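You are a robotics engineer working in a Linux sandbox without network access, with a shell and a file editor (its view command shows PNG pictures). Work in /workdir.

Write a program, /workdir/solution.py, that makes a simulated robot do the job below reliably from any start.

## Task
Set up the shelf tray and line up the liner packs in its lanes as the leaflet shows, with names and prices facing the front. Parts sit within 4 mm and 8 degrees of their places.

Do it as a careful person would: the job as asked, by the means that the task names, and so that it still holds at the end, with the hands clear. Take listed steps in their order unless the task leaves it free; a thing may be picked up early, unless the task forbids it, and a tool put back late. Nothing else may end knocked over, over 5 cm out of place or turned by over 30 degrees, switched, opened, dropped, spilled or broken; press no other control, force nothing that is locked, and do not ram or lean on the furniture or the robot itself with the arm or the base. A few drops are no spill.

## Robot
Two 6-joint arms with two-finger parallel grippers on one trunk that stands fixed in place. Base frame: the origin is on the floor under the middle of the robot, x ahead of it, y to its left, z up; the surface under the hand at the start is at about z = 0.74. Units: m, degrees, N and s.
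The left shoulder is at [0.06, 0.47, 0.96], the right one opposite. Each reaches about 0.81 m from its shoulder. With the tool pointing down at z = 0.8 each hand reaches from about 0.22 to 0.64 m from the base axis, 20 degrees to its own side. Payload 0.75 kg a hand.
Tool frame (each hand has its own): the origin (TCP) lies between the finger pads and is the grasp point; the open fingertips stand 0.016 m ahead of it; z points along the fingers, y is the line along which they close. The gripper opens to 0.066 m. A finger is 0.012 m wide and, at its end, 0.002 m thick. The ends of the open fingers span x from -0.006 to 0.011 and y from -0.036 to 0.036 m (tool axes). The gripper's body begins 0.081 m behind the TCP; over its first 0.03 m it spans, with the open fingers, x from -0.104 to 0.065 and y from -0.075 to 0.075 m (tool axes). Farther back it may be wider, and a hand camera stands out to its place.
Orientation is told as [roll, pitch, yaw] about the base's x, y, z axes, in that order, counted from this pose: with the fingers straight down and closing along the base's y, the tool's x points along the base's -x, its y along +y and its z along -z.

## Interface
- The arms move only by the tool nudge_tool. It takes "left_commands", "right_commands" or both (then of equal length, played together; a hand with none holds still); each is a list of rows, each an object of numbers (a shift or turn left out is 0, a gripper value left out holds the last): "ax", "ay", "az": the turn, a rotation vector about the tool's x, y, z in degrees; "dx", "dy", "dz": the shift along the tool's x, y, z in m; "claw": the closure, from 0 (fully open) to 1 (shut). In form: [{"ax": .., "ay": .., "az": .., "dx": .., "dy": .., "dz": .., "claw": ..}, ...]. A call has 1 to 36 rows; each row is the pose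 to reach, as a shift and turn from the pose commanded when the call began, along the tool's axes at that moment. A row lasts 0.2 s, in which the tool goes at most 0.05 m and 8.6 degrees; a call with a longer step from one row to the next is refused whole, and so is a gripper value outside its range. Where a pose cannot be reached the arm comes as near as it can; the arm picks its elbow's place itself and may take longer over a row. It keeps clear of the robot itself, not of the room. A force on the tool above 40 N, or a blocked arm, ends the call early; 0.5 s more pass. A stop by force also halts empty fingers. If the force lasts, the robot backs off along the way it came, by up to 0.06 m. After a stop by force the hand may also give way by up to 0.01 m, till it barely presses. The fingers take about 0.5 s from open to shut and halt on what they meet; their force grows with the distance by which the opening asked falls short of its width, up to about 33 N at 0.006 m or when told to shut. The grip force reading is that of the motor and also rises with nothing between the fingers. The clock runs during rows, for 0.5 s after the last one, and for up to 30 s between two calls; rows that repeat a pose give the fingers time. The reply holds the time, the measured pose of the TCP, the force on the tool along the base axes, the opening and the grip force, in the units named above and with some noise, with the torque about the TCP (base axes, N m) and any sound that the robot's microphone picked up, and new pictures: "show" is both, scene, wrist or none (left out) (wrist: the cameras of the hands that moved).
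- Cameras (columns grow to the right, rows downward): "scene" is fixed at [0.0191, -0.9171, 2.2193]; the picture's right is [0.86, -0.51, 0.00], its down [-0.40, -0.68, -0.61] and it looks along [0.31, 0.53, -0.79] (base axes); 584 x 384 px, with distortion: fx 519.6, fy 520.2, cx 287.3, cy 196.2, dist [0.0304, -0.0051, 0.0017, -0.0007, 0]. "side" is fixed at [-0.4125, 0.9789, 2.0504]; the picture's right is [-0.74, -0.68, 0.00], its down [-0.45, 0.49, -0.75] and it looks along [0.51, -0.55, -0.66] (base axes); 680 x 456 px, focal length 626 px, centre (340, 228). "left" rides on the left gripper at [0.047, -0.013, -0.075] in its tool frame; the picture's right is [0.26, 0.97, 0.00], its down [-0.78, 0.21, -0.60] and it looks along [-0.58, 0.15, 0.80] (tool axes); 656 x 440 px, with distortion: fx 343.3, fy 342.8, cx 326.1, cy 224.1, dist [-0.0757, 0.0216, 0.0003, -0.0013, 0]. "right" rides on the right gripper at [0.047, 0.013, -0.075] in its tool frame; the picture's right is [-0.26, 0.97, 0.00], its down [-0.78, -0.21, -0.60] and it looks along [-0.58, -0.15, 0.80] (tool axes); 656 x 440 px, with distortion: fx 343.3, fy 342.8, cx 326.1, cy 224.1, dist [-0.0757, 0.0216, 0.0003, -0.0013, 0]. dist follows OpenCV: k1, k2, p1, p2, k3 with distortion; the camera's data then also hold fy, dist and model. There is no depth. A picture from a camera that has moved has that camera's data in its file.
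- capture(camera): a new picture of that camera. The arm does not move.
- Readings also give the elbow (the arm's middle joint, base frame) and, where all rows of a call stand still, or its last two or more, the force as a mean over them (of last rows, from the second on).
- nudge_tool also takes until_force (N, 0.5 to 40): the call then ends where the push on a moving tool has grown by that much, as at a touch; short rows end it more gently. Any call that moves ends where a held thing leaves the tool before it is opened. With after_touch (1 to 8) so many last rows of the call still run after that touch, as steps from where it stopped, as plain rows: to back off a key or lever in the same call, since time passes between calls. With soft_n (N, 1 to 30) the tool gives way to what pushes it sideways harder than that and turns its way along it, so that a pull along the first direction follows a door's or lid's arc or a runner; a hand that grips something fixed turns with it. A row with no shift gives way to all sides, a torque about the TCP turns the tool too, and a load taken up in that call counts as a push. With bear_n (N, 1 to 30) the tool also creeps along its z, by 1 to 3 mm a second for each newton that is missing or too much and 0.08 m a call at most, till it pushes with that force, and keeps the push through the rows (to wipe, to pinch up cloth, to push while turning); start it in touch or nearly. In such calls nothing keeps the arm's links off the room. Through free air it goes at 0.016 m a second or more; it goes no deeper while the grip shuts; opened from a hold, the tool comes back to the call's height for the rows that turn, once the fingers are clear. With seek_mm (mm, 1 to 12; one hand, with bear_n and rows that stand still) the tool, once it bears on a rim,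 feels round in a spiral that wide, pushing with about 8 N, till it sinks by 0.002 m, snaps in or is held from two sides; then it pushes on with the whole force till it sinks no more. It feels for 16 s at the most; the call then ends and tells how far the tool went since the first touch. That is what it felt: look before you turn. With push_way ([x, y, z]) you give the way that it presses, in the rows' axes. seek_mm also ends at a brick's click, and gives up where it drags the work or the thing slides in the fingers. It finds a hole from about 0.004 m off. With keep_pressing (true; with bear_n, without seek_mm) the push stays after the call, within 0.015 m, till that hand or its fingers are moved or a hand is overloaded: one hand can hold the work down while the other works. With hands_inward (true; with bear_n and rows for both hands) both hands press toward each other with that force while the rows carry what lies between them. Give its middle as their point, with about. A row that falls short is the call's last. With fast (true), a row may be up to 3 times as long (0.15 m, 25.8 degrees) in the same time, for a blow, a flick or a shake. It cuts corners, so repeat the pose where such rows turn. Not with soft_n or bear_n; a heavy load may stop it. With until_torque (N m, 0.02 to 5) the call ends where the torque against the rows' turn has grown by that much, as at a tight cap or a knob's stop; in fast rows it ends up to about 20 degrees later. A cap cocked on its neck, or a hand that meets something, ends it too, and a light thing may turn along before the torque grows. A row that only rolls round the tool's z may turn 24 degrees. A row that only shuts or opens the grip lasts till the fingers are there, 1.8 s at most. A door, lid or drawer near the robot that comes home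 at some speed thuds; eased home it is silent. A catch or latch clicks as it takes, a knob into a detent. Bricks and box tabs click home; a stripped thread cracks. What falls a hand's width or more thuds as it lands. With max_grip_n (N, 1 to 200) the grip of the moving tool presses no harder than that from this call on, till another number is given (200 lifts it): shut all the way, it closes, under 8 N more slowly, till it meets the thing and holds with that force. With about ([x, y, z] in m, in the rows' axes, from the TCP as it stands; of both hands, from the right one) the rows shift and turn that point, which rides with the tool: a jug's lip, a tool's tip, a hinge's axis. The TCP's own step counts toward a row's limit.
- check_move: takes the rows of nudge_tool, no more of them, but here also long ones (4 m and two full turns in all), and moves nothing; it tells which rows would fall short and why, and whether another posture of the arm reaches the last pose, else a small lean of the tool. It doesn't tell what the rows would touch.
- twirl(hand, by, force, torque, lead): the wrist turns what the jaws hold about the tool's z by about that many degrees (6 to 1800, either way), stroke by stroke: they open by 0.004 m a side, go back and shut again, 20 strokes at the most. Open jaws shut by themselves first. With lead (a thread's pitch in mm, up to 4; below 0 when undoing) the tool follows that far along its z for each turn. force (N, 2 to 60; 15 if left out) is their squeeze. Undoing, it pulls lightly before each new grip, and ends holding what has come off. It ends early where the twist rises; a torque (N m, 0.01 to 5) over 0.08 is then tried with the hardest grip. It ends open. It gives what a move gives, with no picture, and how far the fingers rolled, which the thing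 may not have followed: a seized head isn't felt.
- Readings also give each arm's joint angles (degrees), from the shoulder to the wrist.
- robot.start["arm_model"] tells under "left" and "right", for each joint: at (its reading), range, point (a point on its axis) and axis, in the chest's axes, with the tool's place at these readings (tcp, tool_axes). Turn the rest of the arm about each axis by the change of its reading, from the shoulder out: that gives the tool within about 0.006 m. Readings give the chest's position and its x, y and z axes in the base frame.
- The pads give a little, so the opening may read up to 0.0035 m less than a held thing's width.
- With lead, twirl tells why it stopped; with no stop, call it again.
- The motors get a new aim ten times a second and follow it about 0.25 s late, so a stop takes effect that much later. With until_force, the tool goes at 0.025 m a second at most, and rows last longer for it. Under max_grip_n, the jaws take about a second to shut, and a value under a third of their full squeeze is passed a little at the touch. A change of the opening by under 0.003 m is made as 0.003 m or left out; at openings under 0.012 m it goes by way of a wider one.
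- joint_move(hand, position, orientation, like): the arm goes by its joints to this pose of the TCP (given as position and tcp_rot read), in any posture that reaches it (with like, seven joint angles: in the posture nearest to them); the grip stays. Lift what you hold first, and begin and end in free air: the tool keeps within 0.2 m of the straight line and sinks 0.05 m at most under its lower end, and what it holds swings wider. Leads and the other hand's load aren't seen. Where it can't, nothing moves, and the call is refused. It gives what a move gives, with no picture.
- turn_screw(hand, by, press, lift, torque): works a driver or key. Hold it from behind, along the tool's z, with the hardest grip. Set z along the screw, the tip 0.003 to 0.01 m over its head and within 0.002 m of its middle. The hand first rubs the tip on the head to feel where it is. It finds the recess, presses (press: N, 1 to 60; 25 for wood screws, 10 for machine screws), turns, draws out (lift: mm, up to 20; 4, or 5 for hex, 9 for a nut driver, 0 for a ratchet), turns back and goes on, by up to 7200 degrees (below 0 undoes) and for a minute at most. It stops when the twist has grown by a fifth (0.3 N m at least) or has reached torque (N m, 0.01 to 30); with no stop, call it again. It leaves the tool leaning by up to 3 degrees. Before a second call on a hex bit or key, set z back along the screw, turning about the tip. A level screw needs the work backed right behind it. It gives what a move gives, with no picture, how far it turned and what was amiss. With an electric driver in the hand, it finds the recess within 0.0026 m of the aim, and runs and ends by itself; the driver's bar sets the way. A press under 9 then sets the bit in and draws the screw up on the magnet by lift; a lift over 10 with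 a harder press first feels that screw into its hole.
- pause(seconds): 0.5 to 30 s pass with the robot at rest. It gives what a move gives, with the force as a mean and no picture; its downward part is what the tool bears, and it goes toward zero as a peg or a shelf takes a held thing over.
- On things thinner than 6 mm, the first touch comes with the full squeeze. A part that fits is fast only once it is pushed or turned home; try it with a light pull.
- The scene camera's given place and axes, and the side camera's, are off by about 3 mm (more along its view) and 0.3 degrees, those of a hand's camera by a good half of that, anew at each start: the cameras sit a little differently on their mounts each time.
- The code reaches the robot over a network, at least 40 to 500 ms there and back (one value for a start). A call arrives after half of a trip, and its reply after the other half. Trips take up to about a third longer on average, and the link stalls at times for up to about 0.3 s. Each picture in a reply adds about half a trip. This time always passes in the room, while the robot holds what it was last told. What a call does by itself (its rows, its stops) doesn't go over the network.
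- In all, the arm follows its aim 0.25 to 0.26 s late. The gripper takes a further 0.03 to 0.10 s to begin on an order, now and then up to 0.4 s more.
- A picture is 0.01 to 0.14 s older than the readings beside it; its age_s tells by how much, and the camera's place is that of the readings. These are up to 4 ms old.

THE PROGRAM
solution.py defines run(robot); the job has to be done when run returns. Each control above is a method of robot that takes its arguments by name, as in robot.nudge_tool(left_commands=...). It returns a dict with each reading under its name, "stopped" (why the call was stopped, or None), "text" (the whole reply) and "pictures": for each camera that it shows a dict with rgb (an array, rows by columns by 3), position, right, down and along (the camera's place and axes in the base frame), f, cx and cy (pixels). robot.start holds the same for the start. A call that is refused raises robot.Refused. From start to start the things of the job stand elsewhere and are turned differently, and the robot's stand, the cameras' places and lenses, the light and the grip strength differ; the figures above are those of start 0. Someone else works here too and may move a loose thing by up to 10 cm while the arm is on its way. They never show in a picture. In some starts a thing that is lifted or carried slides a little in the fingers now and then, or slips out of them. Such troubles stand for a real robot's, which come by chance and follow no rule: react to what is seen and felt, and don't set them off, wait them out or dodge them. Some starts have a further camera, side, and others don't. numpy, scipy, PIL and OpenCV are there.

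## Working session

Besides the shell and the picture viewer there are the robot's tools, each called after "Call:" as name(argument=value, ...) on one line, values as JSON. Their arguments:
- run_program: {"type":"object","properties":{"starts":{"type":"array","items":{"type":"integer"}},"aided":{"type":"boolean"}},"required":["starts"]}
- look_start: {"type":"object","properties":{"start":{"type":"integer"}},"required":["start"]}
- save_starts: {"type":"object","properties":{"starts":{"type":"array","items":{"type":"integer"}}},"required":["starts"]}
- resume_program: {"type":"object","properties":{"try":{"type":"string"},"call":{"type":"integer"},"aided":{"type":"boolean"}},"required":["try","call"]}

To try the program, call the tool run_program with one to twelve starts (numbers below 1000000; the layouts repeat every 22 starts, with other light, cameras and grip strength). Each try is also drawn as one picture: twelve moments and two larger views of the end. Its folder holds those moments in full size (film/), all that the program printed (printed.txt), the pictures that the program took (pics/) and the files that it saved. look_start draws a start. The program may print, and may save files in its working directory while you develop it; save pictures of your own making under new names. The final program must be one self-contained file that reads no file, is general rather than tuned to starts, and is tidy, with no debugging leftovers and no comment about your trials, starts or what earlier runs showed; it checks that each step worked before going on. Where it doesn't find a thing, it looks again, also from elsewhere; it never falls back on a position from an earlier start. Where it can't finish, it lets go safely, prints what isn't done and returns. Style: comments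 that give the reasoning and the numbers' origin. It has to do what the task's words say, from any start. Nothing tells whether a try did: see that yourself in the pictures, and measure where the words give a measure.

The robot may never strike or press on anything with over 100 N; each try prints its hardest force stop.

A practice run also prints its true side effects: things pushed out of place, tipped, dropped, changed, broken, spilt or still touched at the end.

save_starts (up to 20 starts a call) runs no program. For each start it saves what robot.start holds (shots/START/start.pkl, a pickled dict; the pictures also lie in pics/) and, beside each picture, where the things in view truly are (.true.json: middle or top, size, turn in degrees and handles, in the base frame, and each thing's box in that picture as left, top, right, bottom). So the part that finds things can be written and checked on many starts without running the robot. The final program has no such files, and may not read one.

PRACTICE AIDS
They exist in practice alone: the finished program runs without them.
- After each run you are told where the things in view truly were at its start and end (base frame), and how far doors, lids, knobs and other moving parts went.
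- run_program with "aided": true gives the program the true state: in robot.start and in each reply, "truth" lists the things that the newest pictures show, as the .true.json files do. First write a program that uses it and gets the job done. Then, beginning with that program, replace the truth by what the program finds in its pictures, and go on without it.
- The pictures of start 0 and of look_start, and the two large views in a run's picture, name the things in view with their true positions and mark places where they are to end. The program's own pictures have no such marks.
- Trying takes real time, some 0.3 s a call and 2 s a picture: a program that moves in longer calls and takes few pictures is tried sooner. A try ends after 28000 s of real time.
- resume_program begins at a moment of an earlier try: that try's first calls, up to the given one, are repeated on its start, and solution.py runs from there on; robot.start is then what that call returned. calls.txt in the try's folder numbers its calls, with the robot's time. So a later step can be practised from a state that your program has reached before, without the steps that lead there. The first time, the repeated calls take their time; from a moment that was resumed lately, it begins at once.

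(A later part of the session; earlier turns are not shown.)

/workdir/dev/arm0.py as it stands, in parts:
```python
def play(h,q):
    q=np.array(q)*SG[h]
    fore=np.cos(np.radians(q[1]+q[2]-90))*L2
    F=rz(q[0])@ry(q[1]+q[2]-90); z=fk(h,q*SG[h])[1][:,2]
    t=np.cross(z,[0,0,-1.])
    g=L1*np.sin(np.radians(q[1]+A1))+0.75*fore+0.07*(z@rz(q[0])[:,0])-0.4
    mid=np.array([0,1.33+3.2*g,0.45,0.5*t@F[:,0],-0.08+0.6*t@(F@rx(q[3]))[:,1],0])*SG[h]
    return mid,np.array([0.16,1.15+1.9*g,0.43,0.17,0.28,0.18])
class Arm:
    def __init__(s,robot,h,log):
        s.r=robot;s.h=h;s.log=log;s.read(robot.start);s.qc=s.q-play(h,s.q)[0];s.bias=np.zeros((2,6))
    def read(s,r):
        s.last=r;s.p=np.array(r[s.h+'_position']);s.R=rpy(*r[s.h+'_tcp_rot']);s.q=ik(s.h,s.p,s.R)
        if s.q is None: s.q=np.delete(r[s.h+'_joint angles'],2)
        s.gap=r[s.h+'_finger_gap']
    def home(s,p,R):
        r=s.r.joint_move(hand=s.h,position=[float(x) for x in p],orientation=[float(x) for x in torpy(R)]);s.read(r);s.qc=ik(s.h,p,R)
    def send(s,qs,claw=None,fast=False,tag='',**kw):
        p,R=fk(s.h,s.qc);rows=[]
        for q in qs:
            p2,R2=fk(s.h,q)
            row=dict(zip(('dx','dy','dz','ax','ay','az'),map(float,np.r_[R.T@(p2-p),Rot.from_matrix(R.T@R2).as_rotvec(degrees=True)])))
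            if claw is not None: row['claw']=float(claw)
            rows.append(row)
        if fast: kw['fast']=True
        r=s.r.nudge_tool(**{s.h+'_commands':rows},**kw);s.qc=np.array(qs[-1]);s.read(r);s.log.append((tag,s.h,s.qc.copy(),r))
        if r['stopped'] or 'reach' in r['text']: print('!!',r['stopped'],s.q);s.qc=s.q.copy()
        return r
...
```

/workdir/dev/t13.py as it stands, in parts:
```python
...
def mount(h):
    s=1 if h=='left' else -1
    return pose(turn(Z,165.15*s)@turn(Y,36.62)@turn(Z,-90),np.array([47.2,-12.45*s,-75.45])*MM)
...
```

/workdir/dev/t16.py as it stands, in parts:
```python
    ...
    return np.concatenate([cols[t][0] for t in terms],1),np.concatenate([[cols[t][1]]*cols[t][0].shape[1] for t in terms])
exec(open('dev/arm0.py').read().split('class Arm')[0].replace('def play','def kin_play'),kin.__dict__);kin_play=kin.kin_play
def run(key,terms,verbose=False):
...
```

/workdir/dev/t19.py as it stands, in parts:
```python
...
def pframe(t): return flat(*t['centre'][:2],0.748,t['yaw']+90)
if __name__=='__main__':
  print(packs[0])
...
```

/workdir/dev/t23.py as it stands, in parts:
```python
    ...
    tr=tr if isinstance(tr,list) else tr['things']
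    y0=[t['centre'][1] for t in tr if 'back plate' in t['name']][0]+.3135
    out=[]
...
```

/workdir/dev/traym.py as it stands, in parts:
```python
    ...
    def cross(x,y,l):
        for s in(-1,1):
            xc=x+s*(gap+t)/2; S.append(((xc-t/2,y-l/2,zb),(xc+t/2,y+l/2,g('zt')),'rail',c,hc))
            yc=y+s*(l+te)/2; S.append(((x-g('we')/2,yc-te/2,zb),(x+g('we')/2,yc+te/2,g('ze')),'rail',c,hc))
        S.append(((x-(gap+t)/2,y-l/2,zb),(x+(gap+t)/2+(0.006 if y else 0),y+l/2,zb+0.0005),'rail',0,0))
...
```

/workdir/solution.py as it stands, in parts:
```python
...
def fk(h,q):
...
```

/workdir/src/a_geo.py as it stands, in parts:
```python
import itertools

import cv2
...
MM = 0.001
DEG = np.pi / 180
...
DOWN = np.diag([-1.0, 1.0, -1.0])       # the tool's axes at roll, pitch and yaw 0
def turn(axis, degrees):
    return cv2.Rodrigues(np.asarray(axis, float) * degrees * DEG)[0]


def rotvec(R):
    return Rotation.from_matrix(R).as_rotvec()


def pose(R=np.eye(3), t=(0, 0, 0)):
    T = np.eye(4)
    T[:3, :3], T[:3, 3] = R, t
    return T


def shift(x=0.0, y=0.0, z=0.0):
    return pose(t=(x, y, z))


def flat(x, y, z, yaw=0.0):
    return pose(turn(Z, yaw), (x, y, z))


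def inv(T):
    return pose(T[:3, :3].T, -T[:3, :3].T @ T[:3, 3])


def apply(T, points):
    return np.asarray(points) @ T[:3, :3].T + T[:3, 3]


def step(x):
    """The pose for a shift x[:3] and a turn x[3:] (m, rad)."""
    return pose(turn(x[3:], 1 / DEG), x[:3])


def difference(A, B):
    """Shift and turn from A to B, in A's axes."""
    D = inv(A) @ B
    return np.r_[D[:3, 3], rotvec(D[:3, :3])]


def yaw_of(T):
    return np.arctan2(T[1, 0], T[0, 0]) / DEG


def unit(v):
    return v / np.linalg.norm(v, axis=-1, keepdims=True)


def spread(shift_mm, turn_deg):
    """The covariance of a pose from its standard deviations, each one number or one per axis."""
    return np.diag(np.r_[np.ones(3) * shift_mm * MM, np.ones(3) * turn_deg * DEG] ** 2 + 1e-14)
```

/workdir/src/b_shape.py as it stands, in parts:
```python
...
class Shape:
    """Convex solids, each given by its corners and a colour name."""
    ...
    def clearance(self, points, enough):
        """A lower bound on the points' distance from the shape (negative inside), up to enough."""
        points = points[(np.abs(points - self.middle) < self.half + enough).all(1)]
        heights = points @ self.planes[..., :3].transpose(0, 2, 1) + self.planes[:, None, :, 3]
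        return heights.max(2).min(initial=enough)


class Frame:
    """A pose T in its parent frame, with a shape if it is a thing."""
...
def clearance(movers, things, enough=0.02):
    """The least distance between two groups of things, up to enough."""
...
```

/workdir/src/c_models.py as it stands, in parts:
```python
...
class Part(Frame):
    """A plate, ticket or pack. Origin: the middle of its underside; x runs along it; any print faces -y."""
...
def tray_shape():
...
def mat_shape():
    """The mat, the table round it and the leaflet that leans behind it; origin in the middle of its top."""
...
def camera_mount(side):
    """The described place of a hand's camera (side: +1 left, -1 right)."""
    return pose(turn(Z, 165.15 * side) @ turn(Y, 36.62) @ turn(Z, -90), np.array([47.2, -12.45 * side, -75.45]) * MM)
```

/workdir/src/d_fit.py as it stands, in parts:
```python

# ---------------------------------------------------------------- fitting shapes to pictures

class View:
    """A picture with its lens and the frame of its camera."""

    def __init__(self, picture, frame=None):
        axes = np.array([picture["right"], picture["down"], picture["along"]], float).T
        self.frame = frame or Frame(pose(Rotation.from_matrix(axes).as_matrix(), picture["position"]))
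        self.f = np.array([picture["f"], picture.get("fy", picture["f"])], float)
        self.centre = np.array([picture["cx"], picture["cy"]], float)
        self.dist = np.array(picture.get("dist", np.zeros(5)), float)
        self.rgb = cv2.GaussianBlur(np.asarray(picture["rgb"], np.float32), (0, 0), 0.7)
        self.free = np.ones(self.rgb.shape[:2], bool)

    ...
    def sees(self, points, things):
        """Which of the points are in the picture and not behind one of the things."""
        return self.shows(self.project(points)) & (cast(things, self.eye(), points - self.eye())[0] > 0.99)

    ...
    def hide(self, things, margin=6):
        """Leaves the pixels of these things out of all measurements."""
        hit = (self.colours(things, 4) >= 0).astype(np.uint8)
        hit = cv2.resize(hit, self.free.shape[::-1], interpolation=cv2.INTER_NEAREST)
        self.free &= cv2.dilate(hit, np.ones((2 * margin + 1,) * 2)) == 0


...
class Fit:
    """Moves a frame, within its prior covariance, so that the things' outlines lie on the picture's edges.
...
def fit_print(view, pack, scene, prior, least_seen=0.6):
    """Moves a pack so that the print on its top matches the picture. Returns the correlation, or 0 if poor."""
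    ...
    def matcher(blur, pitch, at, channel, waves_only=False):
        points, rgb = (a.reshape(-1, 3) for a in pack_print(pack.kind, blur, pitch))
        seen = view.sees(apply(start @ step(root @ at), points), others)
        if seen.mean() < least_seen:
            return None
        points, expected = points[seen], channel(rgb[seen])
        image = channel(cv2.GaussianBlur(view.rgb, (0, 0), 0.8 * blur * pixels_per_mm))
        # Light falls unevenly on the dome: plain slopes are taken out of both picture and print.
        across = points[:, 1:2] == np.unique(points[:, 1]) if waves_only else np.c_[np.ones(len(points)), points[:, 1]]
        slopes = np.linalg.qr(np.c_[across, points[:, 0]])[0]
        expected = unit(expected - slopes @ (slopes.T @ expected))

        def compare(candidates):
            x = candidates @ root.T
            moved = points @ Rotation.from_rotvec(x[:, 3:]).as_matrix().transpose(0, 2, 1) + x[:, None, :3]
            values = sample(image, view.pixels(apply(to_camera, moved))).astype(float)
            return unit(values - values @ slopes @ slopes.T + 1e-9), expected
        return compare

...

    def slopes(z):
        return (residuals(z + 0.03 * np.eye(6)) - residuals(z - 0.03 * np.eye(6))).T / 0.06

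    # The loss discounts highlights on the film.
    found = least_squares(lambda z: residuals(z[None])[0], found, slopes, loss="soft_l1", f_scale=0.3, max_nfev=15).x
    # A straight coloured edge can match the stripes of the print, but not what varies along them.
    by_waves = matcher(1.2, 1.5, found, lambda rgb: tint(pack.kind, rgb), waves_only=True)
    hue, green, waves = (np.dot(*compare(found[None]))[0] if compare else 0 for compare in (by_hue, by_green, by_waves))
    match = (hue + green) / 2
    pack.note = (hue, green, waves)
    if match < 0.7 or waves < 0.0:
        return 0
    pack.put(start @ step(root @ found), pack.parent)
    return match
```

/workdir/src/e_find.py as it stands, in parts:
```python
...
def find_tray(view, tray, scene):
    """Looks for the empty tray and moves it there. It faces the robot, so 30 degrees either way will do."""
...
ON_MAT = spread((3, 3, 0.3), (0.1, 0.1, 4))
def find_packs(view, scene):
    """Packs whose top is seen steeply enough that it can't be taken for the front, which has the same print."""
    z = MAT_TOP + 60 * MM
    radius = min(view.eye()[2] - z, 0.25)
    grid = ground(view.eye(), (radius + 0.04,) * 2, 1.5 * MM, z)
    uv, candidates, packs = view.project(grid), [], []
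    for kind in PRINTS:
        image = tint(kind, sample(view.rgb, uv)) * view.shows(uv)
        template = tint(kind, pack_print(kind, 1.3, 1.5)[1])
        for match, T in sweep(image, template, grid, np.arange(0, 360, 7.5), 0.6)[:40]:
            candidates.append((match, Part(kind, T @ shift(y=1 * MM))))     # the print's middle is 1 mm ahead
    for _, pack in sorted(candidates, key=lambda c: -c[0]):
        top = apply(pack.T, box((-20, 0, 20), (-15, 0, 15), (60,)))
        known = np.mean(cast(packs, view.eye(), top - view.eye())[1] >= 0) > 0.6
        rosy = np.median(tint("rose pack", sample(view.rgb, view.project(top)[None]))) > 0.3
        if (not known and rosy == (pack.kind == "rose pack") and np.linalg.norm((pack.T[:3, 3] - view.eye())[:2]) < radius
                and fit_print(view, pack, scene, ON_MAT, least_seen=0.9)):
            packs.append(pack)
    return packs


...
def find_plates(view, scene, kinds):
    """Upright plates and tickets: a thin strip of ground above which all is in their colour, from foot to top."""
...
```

```bash
cd /workdir && python3 - <<'E'
s=open('src/d_fit.py').read()
s=s.replace("        if seen.mean() < least_seen:\n","        if seen.mean() < least_seen and not waves_only:\n")
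s=s.replace("[0] if compare else 0 for compare","[0] for compare")
s=s.replace('''    pack.note = (hue, green, waves)
    if match < 0.7 or waves < 0.0:''','''    if match < 0.62 or waves < 0.35:''')
open('src/d_fit.py','w').write(s)
s=open('src/e_find.py').read()
s=s.replace("0.6)[:40]","0.6)[:30]")
open('src/e_find.py','w').write(s)
s=open('src/a_geo.py').read()
s=s.replace("import itertools\n","import copy\nimport itertools\n")
open('src/a_geo.py','w').write(s)
E
cat > src/f_arm.py <<'E'


# ---------------------------------------------------------------- the arms

# The arms' build, as in robot.start["arm_model"]. Joint angles (degrees) are counted alike for both arms.
SHOULDER = np.array([0.06, 0.47, 0.96])
UPPER, FORE, HAND, BEND = 0.30594, 0.3, 0.1997, 11.31
FLANGE = np.array([[0.0, 0, 1], [0, 1, 0], [-1, 0, 0]])
# Inside the joints' ranges. An elbow straighter than 39 degrees turns the joints' friction into a force reading
# near the 40 N stop, and a wrist straighter than 18 is close to its singular pose.
LOW = np.array([-120, -70, 39, -110, 18, -165])
HIGH = np.array([120, 66, 140, 110, 118, 165])
# Spread of what the readings don't know: joint zeros (degrees), the shoulder's place (m) and lean (degrees),
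# sag of joints 2 to 5 (degrees per N m), lengths of upper arm and forearm, and the fingers' place (m).
UNKNOWN = np.r_[[2.5] * 6, [7 * MM] * 3, [0.3] * 2, [0.3] * 4, [1.5 * MM] * 5]


class Stuck(Exception):
    """A step that can't be done."""


def chain(side, q, stretch=(0, 0)):
    """The poses of upper arm, forearm and tool; the links run along their x."""
    upper = pose(turn(Z, q[0]) @ turn(Y, q[1] + BEND - 90), SHOULDER * (1, side, 1))
    fore = upper @ pose(turn(Y, q[2] - BEND), (UPPER + stretch[0]) * X)
    wrist = pose(turn(X, q[3]) @ turn(Y, q[4]) @ turn(X, q[5]) @ FLANGE, (FORE + stretch[1]) * X)
    return upper, fore, fore @ wrist @ shift(z=HAND)


def solve(side, T):
    """Joint angles for one tool pose or an array of them; out of reach, the elbow comes out straight."""
    x, y, z = (T[..., :3, k] for k in range(3))
    w = T[..., :3, 3] - HAND * z - SHOULDER * (1, side, 1)
    swing, d = np.arctan2(w[..., 1], w[..., 0]), np.linalg.norm(w, axis=-1)
    bend = np.arccos(np.clip((d * d - UPPER ** 2 - FORE ** 2) / (2 * UPPER * FORE), -1, 1))
    lean = np.arccos(w[..., 2] / d) - np.arctan2(FORE * np.sin(bend), UPPER + FORE * np.cos(bend))
    ahead = np.stack([np.sin(lean + bend) * np.cos(swing), np.sin(lean + bend) * np.sin(swing), np.cos(lean + bend)], -1)
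    across = np.stack([-np.sin(swing), np.cos(swing), 0 * swing], -1)
    q = [swing, lean - BEND * DEG, bend + BEND * DEG,
         np.arctan2((across * z).sum(-1), (np.cross(across, ahead) * z).sum(-1)),
         np.arccos(np.clip((ahead * z).sum(-1), -1, 1)), np.arctan2((ahead * y).sum(-1), -(ahead * x).sum(-1))]
    return np.stack(q, -1) / DEG


def levers(side, q):
    """How far out the elbow, the wrist and the tool's direction bear on joints 2 to 5 under gravity."""
    upper, fore, tool = chain(side, q)
    axes = np.array([upper[:3, 1], upper[:3, 1], fore[:3, 0], fore[:3, :3] @ turn(X, q[3])[:, 1]])
    return axes @ np.cross(Z, [UPPER * upper[:3, 0], FORE * fore[:3, 0], tool[:3, 2]]).T


def true_pose(side, q, errors):
    zero, place, lean, sag, stretch, tip = np.split(errors, [6, 9, 11, 15, 17])
    # Torque (N m) from about 1 kg each of upper arm, forearm and hand.
    torque = (levers(side, q) * [(24, 14, 0.8), (0, 14, 0.8), (0, 0, 0.8), (0, 0, 0.8)]).sum(1)
    shoulder = shift(*SHOULDER * (1, side, 1))
    stand = shoulder @ pose(turn(np.r_[lean, 0], 1), place) @ inv(shoulder)
    return stand @ chain(side, q + zero + np.r_[0, sag * torque, 0], stretch)[2] @ shift(*tip)


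def play(side, q):
    """Where each joint comes to rest from its command: the middle, and how far it trails that either way.

    Gravity sets the middle and friction the trail, which grows with the shoulder's load (fitted to slow sweeps).
    """
    arms = levers(side, q)
    load = arms[0] @ (1, 0.75, 0.07) - 0.4
    return (np.array([0, 1.33 + 3.2 * load, 0.45, 0.5 * arms[2, 2], -0.08 + 0.6 * arms[3, 2], 0]),
            np.array([0.16, 1.15 + 1.9 * load, 0.43, 0.17, 0.28, 0.18]))


class Arm:
    """An arm that is steered by where its tool truly is."""

    def __init__(self, robot, name):
        self.robot, self.name, self.side = robot, name, 1 if name == "left" else -1
        self.errors, self.doubt = np.zeros(len(UNKNOWN)), np.diag(UNKNOWN ** 2)
        self.tool, self.mount = Frame(np.eye(4)), camera_mount(self.side)
        self.bias = np.zeros((2, 6))        # what play() misses, for rising and for falling joints
        self.drag = np.zeros(6)             # how far a load holds the joints back
        self.held, self.claw, self.stop = None, 0.0, None
        self.read(robot.start)
        self.command, self.command_known = self.q, False
        self.lens = self.view(robot.start["pictures"][name])

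    def read(self, reply):
        R = Rotation.from_euler("xyz", reply[self.name + "_tcp_rot"], degrees=True).as_matrix() @ DOWN
        self.q = solve(self.side, pose(R, reply[self.name + "_position"]))
        self.gap = reply[self.name + "_finger_gap"]
        self.tool.T = self.pose_at(self.q)

    def pose_at(self, q):
        return true_pose(self.side, q, self.errors)

    def joints(self, T):
        """The joint readings at which the tool truly has this pose."""
        wanted = solve(self.side, T)
        q = wanted - self.errors[:6]
        for _ in range(3):
            q = q + (wanted - solve(self.side, self.pose_at(q)) + 180) % 360 - 180
        return q

    def strain(self, T):
        """A cost for each of an array of tool poses: low with room to spare, infinite beyond the limits."""
        q = solve(self.side, T) - self.errors[:6]
        room = np.minimum(q - LOW, HIGH - q)
        wrist = T[..., :3, 3] - HAND * T[..., :3, 2]
        cost = (np.maximum(1 - room / (10, 6, 14, 20, 15, 25), 0) ** 2).sum(-1)
        return np.where((room.min(-1) > 0) & (np.hypot(wrist[..., 0], wrist[..., 1]) > 0.22), cost, np.inf)

    def hand(self, T=None, gap=None):
        """The hand as things, now or at another pose: both fingertips, both knuckles, the body."""
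        tool, gap = Frame(self.tool.T if T is None else T), self.gap if gap is None else gap
        fingers = [Frame(shift(y=s * gap / 2), tool, FINGERS[s][k]) for k in (0, 1) for s in (-1, 1)]
        return fingers + [Frame(np.eye(4), tool, BODY)]

    def limbs(self, q=None):
        """The whole arm as things, with what it holds."""
        q = self.q if q is None else q
        T = self.pose_at(q)
        things = self.hand(T) + [Frame(link, None, LINK) for link in chain(self.side, q)[:2]]
        return things + ([Frame(T @ self.held.T, None, self.held.shape)] if self.held else [])

    # ------------------------------------------------------------ seeing

    def picture(self):
        reply = self.robot.capture(camera=self.name)
        self.read(reply)
        return reply["pictures"][self.name]

    def view(self, picture=None):
        view = View(picture or self.picture(), Frame(self.mount, Frame(self.tool.T)))
        view.hide(self.hand()[:4])
        return view

    def fit_mount(self, pictures):
        """Finds the camera's place on the hand from the open fingers, which stay sharp in the pictures' mean."""
        mean = dict(pictures[0], rgb=np.mean([p["rgb"] for p in pictures], 0))
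        view, hand = View(mean, Frame(camera_mount(self.side))), self.hand(np.eye(4), OPEN)
        view.hide([Frame(finger.T, None, Shape([(finger.shape.corners[:8], "robot")])) for finger in hand[2:4]])
        backdrop = Frame(np.eye(4), None, Shape([(box((-3e3, 3e3), (-3e3, 3e3), (500, 510)), "mat")], 9.0))
        good = Fit(view, hand[:2], hand[:2] + [backdrop], view.frame, spread(1.4, 0.12), least=0.5).good
        self.mount = view.frame.T
        return good

    def learn(self, picture, q, tray, scene):
        """Improves the estimate of the arm's errors from a picture of the tray (a Kalman filter's step)."""
        self.tool.T = T = self.pose_at(q)
        view = self.view(picture)
        G = np.array([difference(T, true_pose(self.side, q, self.errors + 1e-3 * e)) / (1e-3 * e.sum())
                      for e in np.diag(UNKNOWN)]).T
        prior = G @ self.doubt @ G.T + spread(0.2, 0.04)
        fit = Fit(view, [tray], scene, view.frame.parent, prior, least=0.7)
        good = fit.good and fit.count > 120
        if good:
            gain = self.doubt @ G.T @ np.linalg.inv(prior)
            change = gain @ fit.moved
            self.errors = self.errors + change
            # A twentieth of the change stays in doubt, as the step is only linear.
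            self.doubt = self.doubt - gain @ (prior - fit.covariance) @ gain.T + np.diag((change / 20) ** 2)
        self.tool.T = self.pose_at(self.q)
        return good

    # ------------------------------------------------------------ moving

    def jump(self, q):
        """Moves by joint_move, after which the commanded pose is known exactly. For free air only."""
        T = chain(self.side, q)[2]
        angles = Rotation.from_matrix(T[:3, :3] @ DOWN).as_euler("xyz", degrees=True)
        like = np.insert(q * (-self.side, 1, 1, -self.side, 1, -self.side), 2, 0)
        reply = self.robot.joint_move(hand=self.name, position=T[:3, 3].tolist(), orientation=angles.tolist(),
                                      like=like.tolist())
        self.read(reply)
        self.command, self.command_known = (self.q, False) if reply["stopped"] else (q, True)

    def send(self, commands, **options):
        """Plays joint commands as rows of nudge_tool. Returns whether all of them ran."""
        rows, at = [], self.command
        for command in commands:
            x = difference(chain(self.side, at)[2], chain(self.side, command)[2])
            n = int(max(np.linalg.norm(x[:3]) / 0.04, np.linalg.norm(x[3:]) / (7.5 * DEG))) + 1     # a row's limits
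            rows += list(np.linspace(at, command, n + 1)[1:])
            at = command
        for first in range(0, len(rows), 36):
            start, part = chain(self.side, self.command)[2], rows[first:first + 36]
            steps = [difference(start, chain(self.side, q)[2]) / (1, 1, 1, DEG, DEG, DEG) for q in part]
            plain = [dict(zip(("dx", "dy", "dz", "ax", "ay", "az"), x.tolist()), claw=self.claw) for x in steps]
            reply = self.robot.nudge_tool(**{self.name + "_commands": plain}, **options)
            self.read(reply)
            self.command, self.stop = part[-1], reply["stopped"]
            if self.stop:       # the next rows count from where the tool has come to rest
                self.command, self.command_known = self.q, False
                return False
        return True

    def follow(self, path, learn=True):
        """Leads the joints through these readings, each commanded beyond its aim by the play of its direction."""
        q, command, run, commands = self.q, self.command, np.zeros(6), []
        for aim in path:
            change = aim - q
            moves = np.abs(change) > (0.03, 0.04, 0.05, 0.1, 0.1, 0.12)      # less than this isn't worth a reversal
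            middle, trail = play(self.side, aim)
            lag = middle + self.drag + np.where(change > 0, self.bias[0] - trail, self.bias[1] + trail)
            if not commands:
                commands.append(np.where(moves, q - lag, command))          # take up the play before moving
            command, q = np.where(moves, aim - lag, command), np.where(moves, aim, q)
            run = np.where(moves, np.where(run * change > 0, run + change, change), run)
            commands.append(command)
        if not self.send(commands + [command]):
            return False
        if learn:
            self.bias += 0.7 * np.clip(self.q - q, -0.4, 0.4) * [run > 0, run < 0]
        return True

    def line(self, T, pace=15 * MM, learn=True):
        """Moves the tool straight to a pose, by pace a row."""
        start, x = self.tool.T, difference(self.tool.T, T)
        n = int(max(np.linalg.norm(x[:3]) / pace, np.linalg.norm(x[3:]) / (5 * DEG))) + 1
        path = np.array([self.joints(start @ step(x * (k + 1) / n)) for k in range(n)])
        if (np.minimum(path - LOW, HIGH - path) < np.minimum(np.minimum(self.q - LOW, HIGH - self.q) - 1, -4)).any():
            raise Stuck(f"the {self.name} arm doesn't reach")
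        return self.follow(path, learn)

    def miss(self, T, points):
        """How far points that ride with the tool (tool axes) are from where they would be with the tool at T."""
        return apply(self.tool.T, points) - apply(T, points)

    def settle(self, T, points, within, pace=15 * MM):
        """Moves to a pose in free air and corrects until the points are within that distance, seen from above."""
        for _ in range(5):
            self.line(T, pace)
            miss = self.miss(T, points)
            if self.stop or (np.linalg.norm(miss[:, :2], axis=1).max() < within and np.abs(miss[:, 2]).max() < 2 * within):
                break
        return not self.stop and np.linalg.norm(miss, axis=1).max() < 4 * within

    def open(self, gap):
        self.claw = float(np.clip(1 - gap / OPEN, 0, 1))
        self.send([self.command] * 2)

    def shut(self, force):
        self.claw = 1.0
        self.send([self.command] * 4, max_grip_n=force)
E
cat > src/g_job.py <<'E'


# ---------------------------------------------------------------- grips and places

LIFT = 85 * MM          # carries a part's underside over the tallest one, the 70 mm back plate
PULL = 122 * MM         # brings the back slot within reach and leaves the tray's middle 45 mm inside the mat's edge
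# The space over the mat and round it in which loose parts may stand, seen or not.
CROWD = Shape([(box((-270, 175), (-530, 530), (0, 66)), "film")], 1.0)
IN_STAND = spread((3, 2, 0.2), (2, 0.1, 1))
TRAY_STILL, TRAY_MOVED = spread((1, 1, 0.4), (0.1, 0.1, 0.3)), spread((40, 40, 0.4), (0.1, 0.1, 5))


def grip(point, tilt, lean=0, flip=0):
    """The tool with its fingertips at a point, closing along y; tilt turns it about y, lean about x."""
    return pose(turn(Y, tilt) @ turn(X, lean) @ turn(Z, flip) @ DOWN, point) @ shift(*-TIP)


def grips(part):
    """Ways to take a part by its faces, with their costs.

    The hand tilts along the part, and holds a plate off centre, where the reach needs it. Packs end 8 mm apart
    and the fence 14 mm from them, which admits only the ends of the wedge-shaped fingers. For a pack that is out
    of reach otherwise, the hand also leans across it.
    """
    depth = {"back plate": 24, "divider": 20, "fence": 10}.get(part.kind, 10) * MM
    offsets = (-0.4, -0.3, -0.15, 0, 0.15, 0.3, 0.4) if part.length > 0.1 else (0,)
    leans = (0, -15, 15, -25, 25) if part.is_pack else (0,)
    found = []
    for offset, tilt, lean, flip in itertools.product(offsets, range(-48, 49, 6), leans, (0, 180)):
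        G = grip((offset * part.length, 0, part.height - depth - part.thickness / 2 * np.sin(abs(lean) * DEG)), tilt, lean, flip)
        # With the camera's side of the hand down, it would see the part at a grazing angle.
        found.append((G, (tilt / 35) ** 2 + 8 * offset ** 2 + abs(lean) / 3 + 3 * max(-G[2, 0], 0)))
    return map(np.array, zip(*found))


class Place(Frame):
    """Where a part belongs in the tray, and the part that is meant for it."""

    def __init__(self, tray, kind, x, y, yaw=-90):
        super().__init__(flat(x * MM, y * MM, FLOOR * MM, yaw), tray)
        self.kind, self.part = kind, None

    def poses(self):
        """Unprinted plates go in either way round."""
        printed = self.kind.endswith(("pack", "ticket"))
        return [self.world() @ flat(0, 0, 0, yaw) for yaw in ((0,) if printed else (0, 180))]

    def offset(self, part):
        return min((difference(T, part.world()) for T in self.poses()), key=lambda x: abs(x[5]))

    def holds(self, part, shift_mm=2.5):
        """Well inside the 4 mm and 8 degrees asked for; a plate has to be down in its slot at both ends."""
        x = self.offset(part)
        return (np.linalg.norm(x[:2]) < shift_mm * MM and np.linalg.norm(x[3:]) < 6 * DEG
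                and x[2] + abs(x[4]) * part.length / 2 < 3 * MM)


def leaflet_steps(tray):
    """The places in the leaflet's order. Lanes fill from the back; the plain one is on the robot's left."""
    places = [Place(tray, "back plate", BACK_X, 0)]
    places += [Place(tray, "divider", (BACK_X + FENCE_X) / 2, y, 0) for y in (LANE, 0, -LANE)]
    lanes = (("plain", LANE / 2), ("rose", -LANE / 2))
    places += [Place(tray, name + " pack", x, y) for name, y in lanes for x in PACK_X]
    places += [Place(tray, "fence", FENCE_X, 0)]
    return places + [Place(tray, name + " ticket", TICKET_X, y) for name, y in lanes]


# Camera orientations to choose from: every direction from 42 degrees up, and every roll about it.
AIM = unit(np.array([0, -0.17, 1]))     # the clearest part of the picture, just above the fingertips
SIGHTS = np.array([turn(Z, azimuth) @ turn(Y, 90 + elevation) @ turn(Z, roll) @ turn(X, -9.6)
                   for azimuth in range(0, 360, 20) for elevation in (84, 70, 56, 42) for roll in range(0, 360, 30)])


# ---------------------------------------------------------------- the job

class Job:
    def __init__(self, robot):
        self.robot = robot
        self.arms = [Arm(robot, "left"), Arm(robot, "right")]
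        self.tray = Frame(np.eye(4), None, tray_shape())
        self.mat = Frame(np.eye(4), self.tray, mat_shape())
        self.crowd = Frame(np.eye(4), self.mat, CROWD)
        self.parts, self.places, self.home = [], leaflet_steps(self.tray), None

    def other(self, arm):
        return self.arms[arm is self.arms[0]]

    def things(self, but=None):
        """Everything that stands on the table."""
        held = [arm.held for arm in self.arms]
        return [self.tray, self.mat] + [p for p in self.parts if p is not but and p not in held]

    def scene(self, arm):
        """Everything that an arm's camera may have in view."""
        return [self.tray, self.mat] + self.parts + self.other(arm).limbs()[:7]

    # ------------------------------------------------------------ going about

    def path(self, arm, goal):
        """A clear way in joint space: straight if possible, else bowed up and back by shoulder and elbow."""
        things, other = self.things() + [self.crowd], self.other(arm).limbs()

        def room(q):
            limbs = arm.limbs(q)
            return min(clearance(limbs, things, 12 * MM), clearance(limbs, other, 42 * MM) - 30 * MM)

        needed = min(room(arm.q), room(goal)) - 2 * MM
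        for bow in ((0, 0), (-3, 0), (-6, 0), (-10, 0), (-15, 10), (-30, 25), (-45, 35), (-65, 45)):
            u = np.linspace(0, 1, int(max(np.abs(goal - arm.q).max() / 5, -bow[0] / 2)) + 3)[1:, None]
            u = (1 - np.cos(np.pi * u)) / 4 + u / 2         # eases in and out
            path = arm.q + (goal - arm.q) * u + np.sin(np.pi * u) * np.r_[0, bow, 0, 0, 0]
            path[:-1] = np.clip(path[:-1], LOW - 4, HIGH + 4)
            if all(room(q) >= needed for q in path[:-1]):
                return path
        return None

    def travel(self, arm, goal):
        """Takes an arm that is above the parts to these joint angles. Ends early if what it holds slips out."""
        for _ in range(4):
            if not arm.command_known:
                arm.jump(arm.q - play(arm.side, arm.q)[0])
            path = self.path(arm, goal)
            if path is None and not self.parked(self.other(arm)):
                self.park(self.other(arm))
                path = self.path(arm, goal)
            if path is None:
                break
            if arm.follow(path) or self.dropped(arm):
                return
        raise Stuck(f"the {arm.name} arm finds no way")

    def rest(self, arm):
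        return solve(arm.side, pose(DOWN, (0.3, 0.5 * arm.side, 1.03)))

    def parked(self, arm):
        return np.abs(arm.q - self.rest(arm)).max() < 6

    def park(self, arm):
        if not self.parked(arm):
            self.travel(arm, self.rest(arm))

    def dropped(self, arm):
        """Notes it if the last call ended because the held part left the fingers."""
        lost = arm.held is not None and arm.stop is not None and "force" not in arm.stop
        if lost:
            self.forget(arm.held)
        return lost

    def forget(self, part):
        self.parts.remove(part)
        for place in self.places:
            if place.part is part:
                place.part = None
        for arm in self.arms:
            if arm.held is part:
                arm.held = None

    # ------------------------------------------------------------ looking

    def viewpoint(self, arm, points, distance, dislike, avoid=(), keep_off=()):
        """Joint angles from which the camera sees most of the points; dislike rates the directions of sight."""
        rotations = np.r_[SIGHTS, SIGHTS]
        sights = rotations @ AIM
        cameras = np.tile(np.eye(4), (len(sights), 1, 1))
        cameras[:, :3, :3] = rotations
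        cameras[:, :3, 3] = points.mean(0) - sights * distance * np.repeat((1, 1.3), len(SIGHTS))[:, None]
        tools = cameras @ inv(arm.mount)
        cost = (arm.strain(tools) + dislike(sights) + np.repeat((0, 0.4), len(SIGHTS))
                + np.abs(solve(arm.side, tools) - arm.q).max(1) / 300)
        for eye in avoid:
            cost += 2 * np.exp(-((cameras[:, :3, 3] - eye) ** 2).sum(1) / 0.07 ** 2)
        other = self.other(arm).limbs()
        lens, best = copy.copy(arm.lens), (np.inf, None)
        for k in np.argsort(cost)[:250]:
            if cost[k] >= best[0]:
                break
            lens.frame = Frame(cameras[k])
            total = cost[k] + 4 * (1 - lens.sees(points, other[:7] + list(keep_off)).mean())
            if total < best[0]:
                q = arm.joints(tools[k])
                limbs = arm.limbs(q)
                if (clearance(limbs, self.things() + [self.crowd], 0.03) >= 0.03
                        and clearance(limbs, other + list(keep_off), 0.06) >= 0.06):
                    best = total, q
        if best[1] is None:
            raise Stuck(f"the {arm.name} camera finds no viewpoint")
        return best[1]

    def look(self, arm, *aim, **limits):
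        if arm.claw:
            arm.open(OPEN)
        self.travel(arm, self.viewpoint(arm, *aim, **limits))
        return arm.view()

    def tray_points(self):
        return apply(self.tray.T, box((-135, -95, 115, 135), (-95, -45, 0, 45, 95), (RAIL_TOP,)))

    def locate_tray(self):
        """A first estimate from whichever camera shows the tray. From here on it defines where things are."""
        for arm in self.arms:
            arm.jump(self.rest(arm))
        for camera in ("scene", "side"):
            if camera in self.robot.start["pictures"]:
                if find_tray(View(self.robot.capture(camera=camera)["pictures"][camera]), self.tray, self.things()):
                    return
        for y, arm in itertools.product((0.1, -0.05), self.arms):
            arm.jump(solve(arm.side, pose(DOWN, (0.32, y * arm.side, 1.05))))
            found = find_tray(arm.view(), self.tray, self.things())
            arm.jump(self.rest(arm))
            if found:
                return
        raise Stuck("the tray isn't to be seen")

    def calibrate(self, arm):
        """The readings are off by up to 12 mm and 6 degrees; pictures of the tray from varied postures mend that."""
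        self.park(self.other(arm))
        used, eyes = 0, []
        for batch in range(3):
            shots = []
            for k in range(6 if batch else 8):
                # Round the arm's side of the tray, steeply and flatly in turn.
                way = turn(Z, -arm.side * (0, 75, 30, 110)[k % 4]) @ turn(Y, (45, 80, 62)[k % 3]) @ X
                self.travel(arm, self.viewpoint(arm, self.tray_points(), 0.25, lambda s: 8 * (1 - s @ way), avoid=eyes))
                shots.append((arm.picture(), arm.q))
                eyes.append(apply(arm.tool.T, arm.mount[:3, 3]))
            if used or arm.fit_mount([picture for picture, _ in shots]):
                used += sum(arm.learn(*shot, self.tray, self.scene(arm)) for shot in shots)
            if used >= 6:
                return
        raise Stuck(f"the {arm.name} camera doesn't make out the tray")

    def see_tray(self, view, arm):
        return any(Fit(view, [self.tray], self.scene(arm), self.tray, prior, least=0.65).good
                   for prior in (TRAY_STILL, TRAY_STILL * (5, 5, 1, 1, 1, 5) * (5, 5, 1, 1, 1, 5), TRAY_MOVED))

    def measure(self, view, arm, part, prior):
        if part.is_pack:
            return fit_print(view, part, self.scene(arm), prior) > 0
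        return Fit(view, [part], self.scene(arm), part, prior).good

    def missing(self, kinds):
        return [kind for kind in kinds if sum(p.kind == kind for p in self.parts) < sum(p.kind == kind for p in self.places)]

    def survey(self, kinds, near=None):
        """Looks over the mat and the table round it, nearest spots first, until all parts of these kinds are known."""
        spots = [(x, y * side) for x, y in ((40, 200), (-110, 240), (40, 330), (40, 265), (110, 300), (-90, 350))
                 for side in (1, -1)]
        spots += [(x, y) for x in (-200, -50, 100) for y in (-440, -300, -150, 0, 150, 300, 440)]
        spots = [apply(self.mat.world(), np.array([x, y, 40]) * MM) for x, y in spots]
        if near is not None:
            spots = [near] + sorted(spots, key=lambda s: np.linalg.norm(s - near))[:14]
        for spot in spots:
            if not self.missing(kinds):
                break
            arm = self.arms[bool(spot[1] < 0)]
            points = spot + box((-60, 0, 60), (-60, 0, 60), (0,))
            way = turn(Y, 62 if spot[0] < self.mat.world()[0, 3] else 85) @ X
            view = self.look(arm, points, 0.25, lambda s: 10 * (1 - s @ way))
            plates = [kind for kind in self.missing(KINDS) if not kind.endswith("pack")]
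            for part in find_packs(view, self.things()[:2]) + find_plates(view, self.scene(arm), plates):
                if clearance([part], self.parts) > 1 * MM:
                    self.parts.append(part)

    # ------------------------------------------------------------ planning

    def fits(self, arm, T, gap, part=None):
        """Whether the hand has room at T. The fingertips may brush a neighbour; the rest keeps clear."""
        hand, things = arm.hand(T, gap), self.things(but=part)
        own = [Frame(part.world(), None, part.shape)] if part else []
        return (clearance(hand[2:4], things, 4 * MM) >= 4 * MM and clearance(hand[4:], things + own, 6 * MM) >= 6 * MM
                and clearance(hand[:2], things, 0) > -2 * MM)

    def effort(self, arm, tools):
        return arm.strain(tools) + arm.strain(shift(z=LIFT) @ tools)

    def stops(self, part, place):
        """Free places where a part can be set down on its way, to be taken anew or by the other hand."""
        if part.is_pack:
            poses = [self.tray.T @ flat(-70 * MM, y * MM, FLOOR * MM, -90) for y in (LANE / 2, -LANE / 2)]
            poses += [self.mat.world() @ flat(x * MM, y * MM, 0, yaw) for x in (-115, -10) for y in (175, 275, 375)
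                      for yaw in (-90, 0, 180)]
        else:
            poses = [T for p in self.places if p is not place and KINDS[p.kind][0] == KINDS[part.kind][0] for T in p.poses()]
        others = [p for p in self.parts if p is not part]
        return [T for T in poses if clearance([Frame(T, None, part.shape)], others) > (5 * MM if part.is_pack else 1 * MM)
                and np.linalg.norm(T[:3, 3] - part.world()[:3, 3]) > 0.02]

    def plan(self, part, place, holder=None):
        """The first leg of the cheapest way to the place, over at most two stops: (cost, arm, grip, destination)."""
        G, cost = grips(part)
        if holder:
            G, cost = np.r_[[inv(part.T)], G], np.r_[0, cost]
        goals = place.poses()
        poses = [part.world()] + goals + self.stops(part, place)
        effort = np.array([[self.effort(arm, T @ G) for arm in self.arms] for T in poses])
        if holder:
            effort[:, :, 0][:, [arm is not holder for arm in self.arms]] = np.inf
            effort[0] = np.inf
            effort[0, self.arms.index(holder), 0] = 0
        checked, actual = set(), part.T

        def leg(a, b):
            while True:
                total = effort[a] + effort[b] + cost
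                if holder and a:
                    total[:, 0] = np.inf
                i, k = np.unravel_index(total.argmin(), total.shape)
                new = [p for p in (b, a) if (p, k) not in checked and (p or not holder)]
                if not new or total[i, k] == np.inf:
                    return total[i, k], self.arms[i], G[k], poses[b]
                checked.add((new[0], k))
                parent, own = part.parent, part.T
                part.put(poses[new[0]])
                gap = OPEN if abs(G[k][2, 1]) > 0.2 and new[0] == a else part.thickness + 3 * MM
                if not self.fits(self.arms[i], poses[new[0]] @ G[k], gap, part):
                    effort[new[0], :, k] = np.inf
                part.T, part.parent = own, parent

        # Cost from each pose on to the end, working back from the place; a stop costs as much as an awkward grip.
        onward = {b: 0 for b in range(1, 1 + len(goals))}
        best = (np.inf, None, None, None)
        for stops in range(3):
            for b in sorted(onward, key=onward.get):
                if onward[b] < best[0]:
                    first = leg(0, b)
                    best = min(best, (first[0] + onward[b],) + first[1:], key=lambda option: option[0])
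            if best[0] < 7 * (stops + 1) or stops == 2:
                break
            near = sorted(onward, key=onward.get)[:4]
            for a in range(1 + len(goals), len(poses)):
                if np.isfinite(effort[0] + effort[a]).any() or not stops:
                    onward[a] = min([onward.get(a, np.inf)] + [leg(a, b)[0] + onward[b] + 7 for b in near if b != a])
        return best

    # ------------------------------------------------------------ moving the tray

    def drag_tray(self, goal, handles, squeeze):
        """Slides the tray to a pose with the hand at one of these tool poses (tray frame), watched by the other."""
        start = self.tray.T
        cost = np.array([self.effort(arm, start @ handles) + self.effort(arm, goal @ handles) for arm in self.arms])
        cost += 3 * (1 + handles[:, 2, 2])
        for i, k in zip(*np.unravel_index(np.argsort(cost, None), cost.shape)):
            arm, G = self.arms[i], handles[k]
            if cost[i, k] == np.inf:
                raise Stuck("the tray is out of reach")
            if clearance(arm.hand(start @ G, 0.03)[2:], self.things(), 4 * MM) >= 4 * MM:
                break
        watcher = self.other(arm)
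        self.park(watcher)
        arm.open(24 * MM if squeeze else OPEN)
        self.travel(arm, arm.joints(shift(z=LIFT) @ start @ G))
        swept = arm.limbs(arm.joints(start @ G)) + arm.limbs(arm.joints(goal @ G))
        self.check_tray(watcher, swept)
        start, off = self.tray.T, shift(0 if squeeze else -8 * MM)
        arm.settle(shift(z=0.02) @ self.tray.T @ off @ G, TIP[None], 1 * MM)
        if arm.settle(self.tray.T @ off @ G, TIP[None], 1.5 * MM, pace=8 * MM):
            if squeeze:
                arm.shut(200)
            way = difference(start, goal)
            legs = int(np.linalg.norm(way[:3]) / 0.025) + 1
            for share in np.r_[np.arange(1, legs + 1) * 0.97 / legs, 0.99, 1]:
                aim = start @ step(way * share) @ G
                if not arm.line(aim, pace=8 * MM, learn=False):
                    break
                arm.drag += np.clip(0.8 * (arm.q - arm.joints(aim)), -1.5, 1.5)
            # Take the strain out of the arm before letting go.
            arm.drag = np.zeros(6)
            arm.send([arm.q - play(arm.side, arm.q)[0]] * 2)
            self.tray.T = arm.tool.T @ inv(G)
            self.tray.T = flat(*self.tray.T[:2, 3], MAT_TOP, yaw_of(self.tray.T))
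        if squeeze:
            arm.open(24 * MM)
        else:
            arm.line(shift(-5 * MM) @ arm.tool.T)
        arm.line(shift(z=LIFT) @ arm.tool.T)
        self.check_tray(watcher)

    def check_tray(self, arm, keep_off=()):
        eyes = []
        for _ in range(3):
            view = self.look(arm, self.tray_points(), 0.27, lambda s: 3 * (1 + s[:, 2]), avoid=eyes, keep_off=keep_off)
            if self.see_tray(view, arm):
                return
            eyes.append(view.eye())
        raise Stuck("the tray isn't to be seen")

    def pull_tray(self):
        """No hand reaches the back slot where the tray stands, so it is drawn nearer by the middle divider's rails."""
        goal = self.home @ shift(-PULL)
        handles = np.array([grip((-0.1, 0, 9 * MM), tilt, 0, flip) for tilt in (0, -10, -20) for flip in (0, 180)])
        for _ in range(3):
            if np.abs(difference(goal, self.tray.T) / (0.008, 0.012, 1, 1, 1, 5 * DEG)).max() < 1:
                return
            self.drag_tray(goal, handles, squeeze=True)
        raise Stuck("the tray doesn't come nearer")

    # ------------------------------------------------------------ moving a part

    def pick(self, arm, part, G):
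        """Takes a part and lifts it. Returns whether it hangs in the hand."""
        self.park(self.other(arm))
        if arm.claw:
            arm.open(OPEN)
        planned = part.world()
        self.travel(arm, arm.joints(shift(z=LIFT) @ planned @ G))
        # Someone may have moved it meanwhile.
        if not self.measure(arm.view(), arm, part, ON_MAT if part.is_pack else IN_STAND):
            self.forget(part)
            self.survey([part.kind], near=planned[:3, 3] + 0.04 * Z)
            return False
        T = part.world() @ G
        gaps = (OPEN, 60 * MM, 55 * MM) if part.is_pack else (24 * MM, 14 * MM)
        arm.open(next((gap for gap in gaps if self.fits(arm, T, gap, part)), gaps[-1]))
        arm.settle(shift(z=0.028) @ T, TIP[None], 1 * MM)
        there = arm.settle(T, TIP[None], 1 * MM, pace=8 * MM)
        if there:
            arm.shut(GRIP[part.is_pack])
        if not there or not -5 * MM < arm.gap - part.thickness < 8 * MM:
            arm.open(gaps[0])
            arm.line(shift(z=LIFT) @ T)
            return False
        # The fingers centre the part and turn its faces square to them.
        held = inv(arm.tool.T) @ part.world()
        square = shift(*TIP) @ pose(turn(np.cross(held[:3, 1], Y * np.sign(held[1, 1])), 1 / DEG)) @ shift(*-TIP) @ held
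        square[1, 3] = 0
        part.T, part.parent, arm.held = square, arm.tool, part
        if not (arm.line(shift(z=0.02) @ arm.tool.T, pace=6 * MM, learn=False) and arm.line(shift(z=LIFT) @ T)):
            self.dropped(arm)
        return arm.held is not None

    def watch(self, arm, part, goal):
        """The other hand's camera measures the tray, and a held plate against it. Returns whether it did."""
        watcher, eyes = self.other(arm), []
        marks = box((-0.5, -0.25, 0.25, 0.5), (0,), (0, 1)) * (part.length / MM, 0, part.height / MM)
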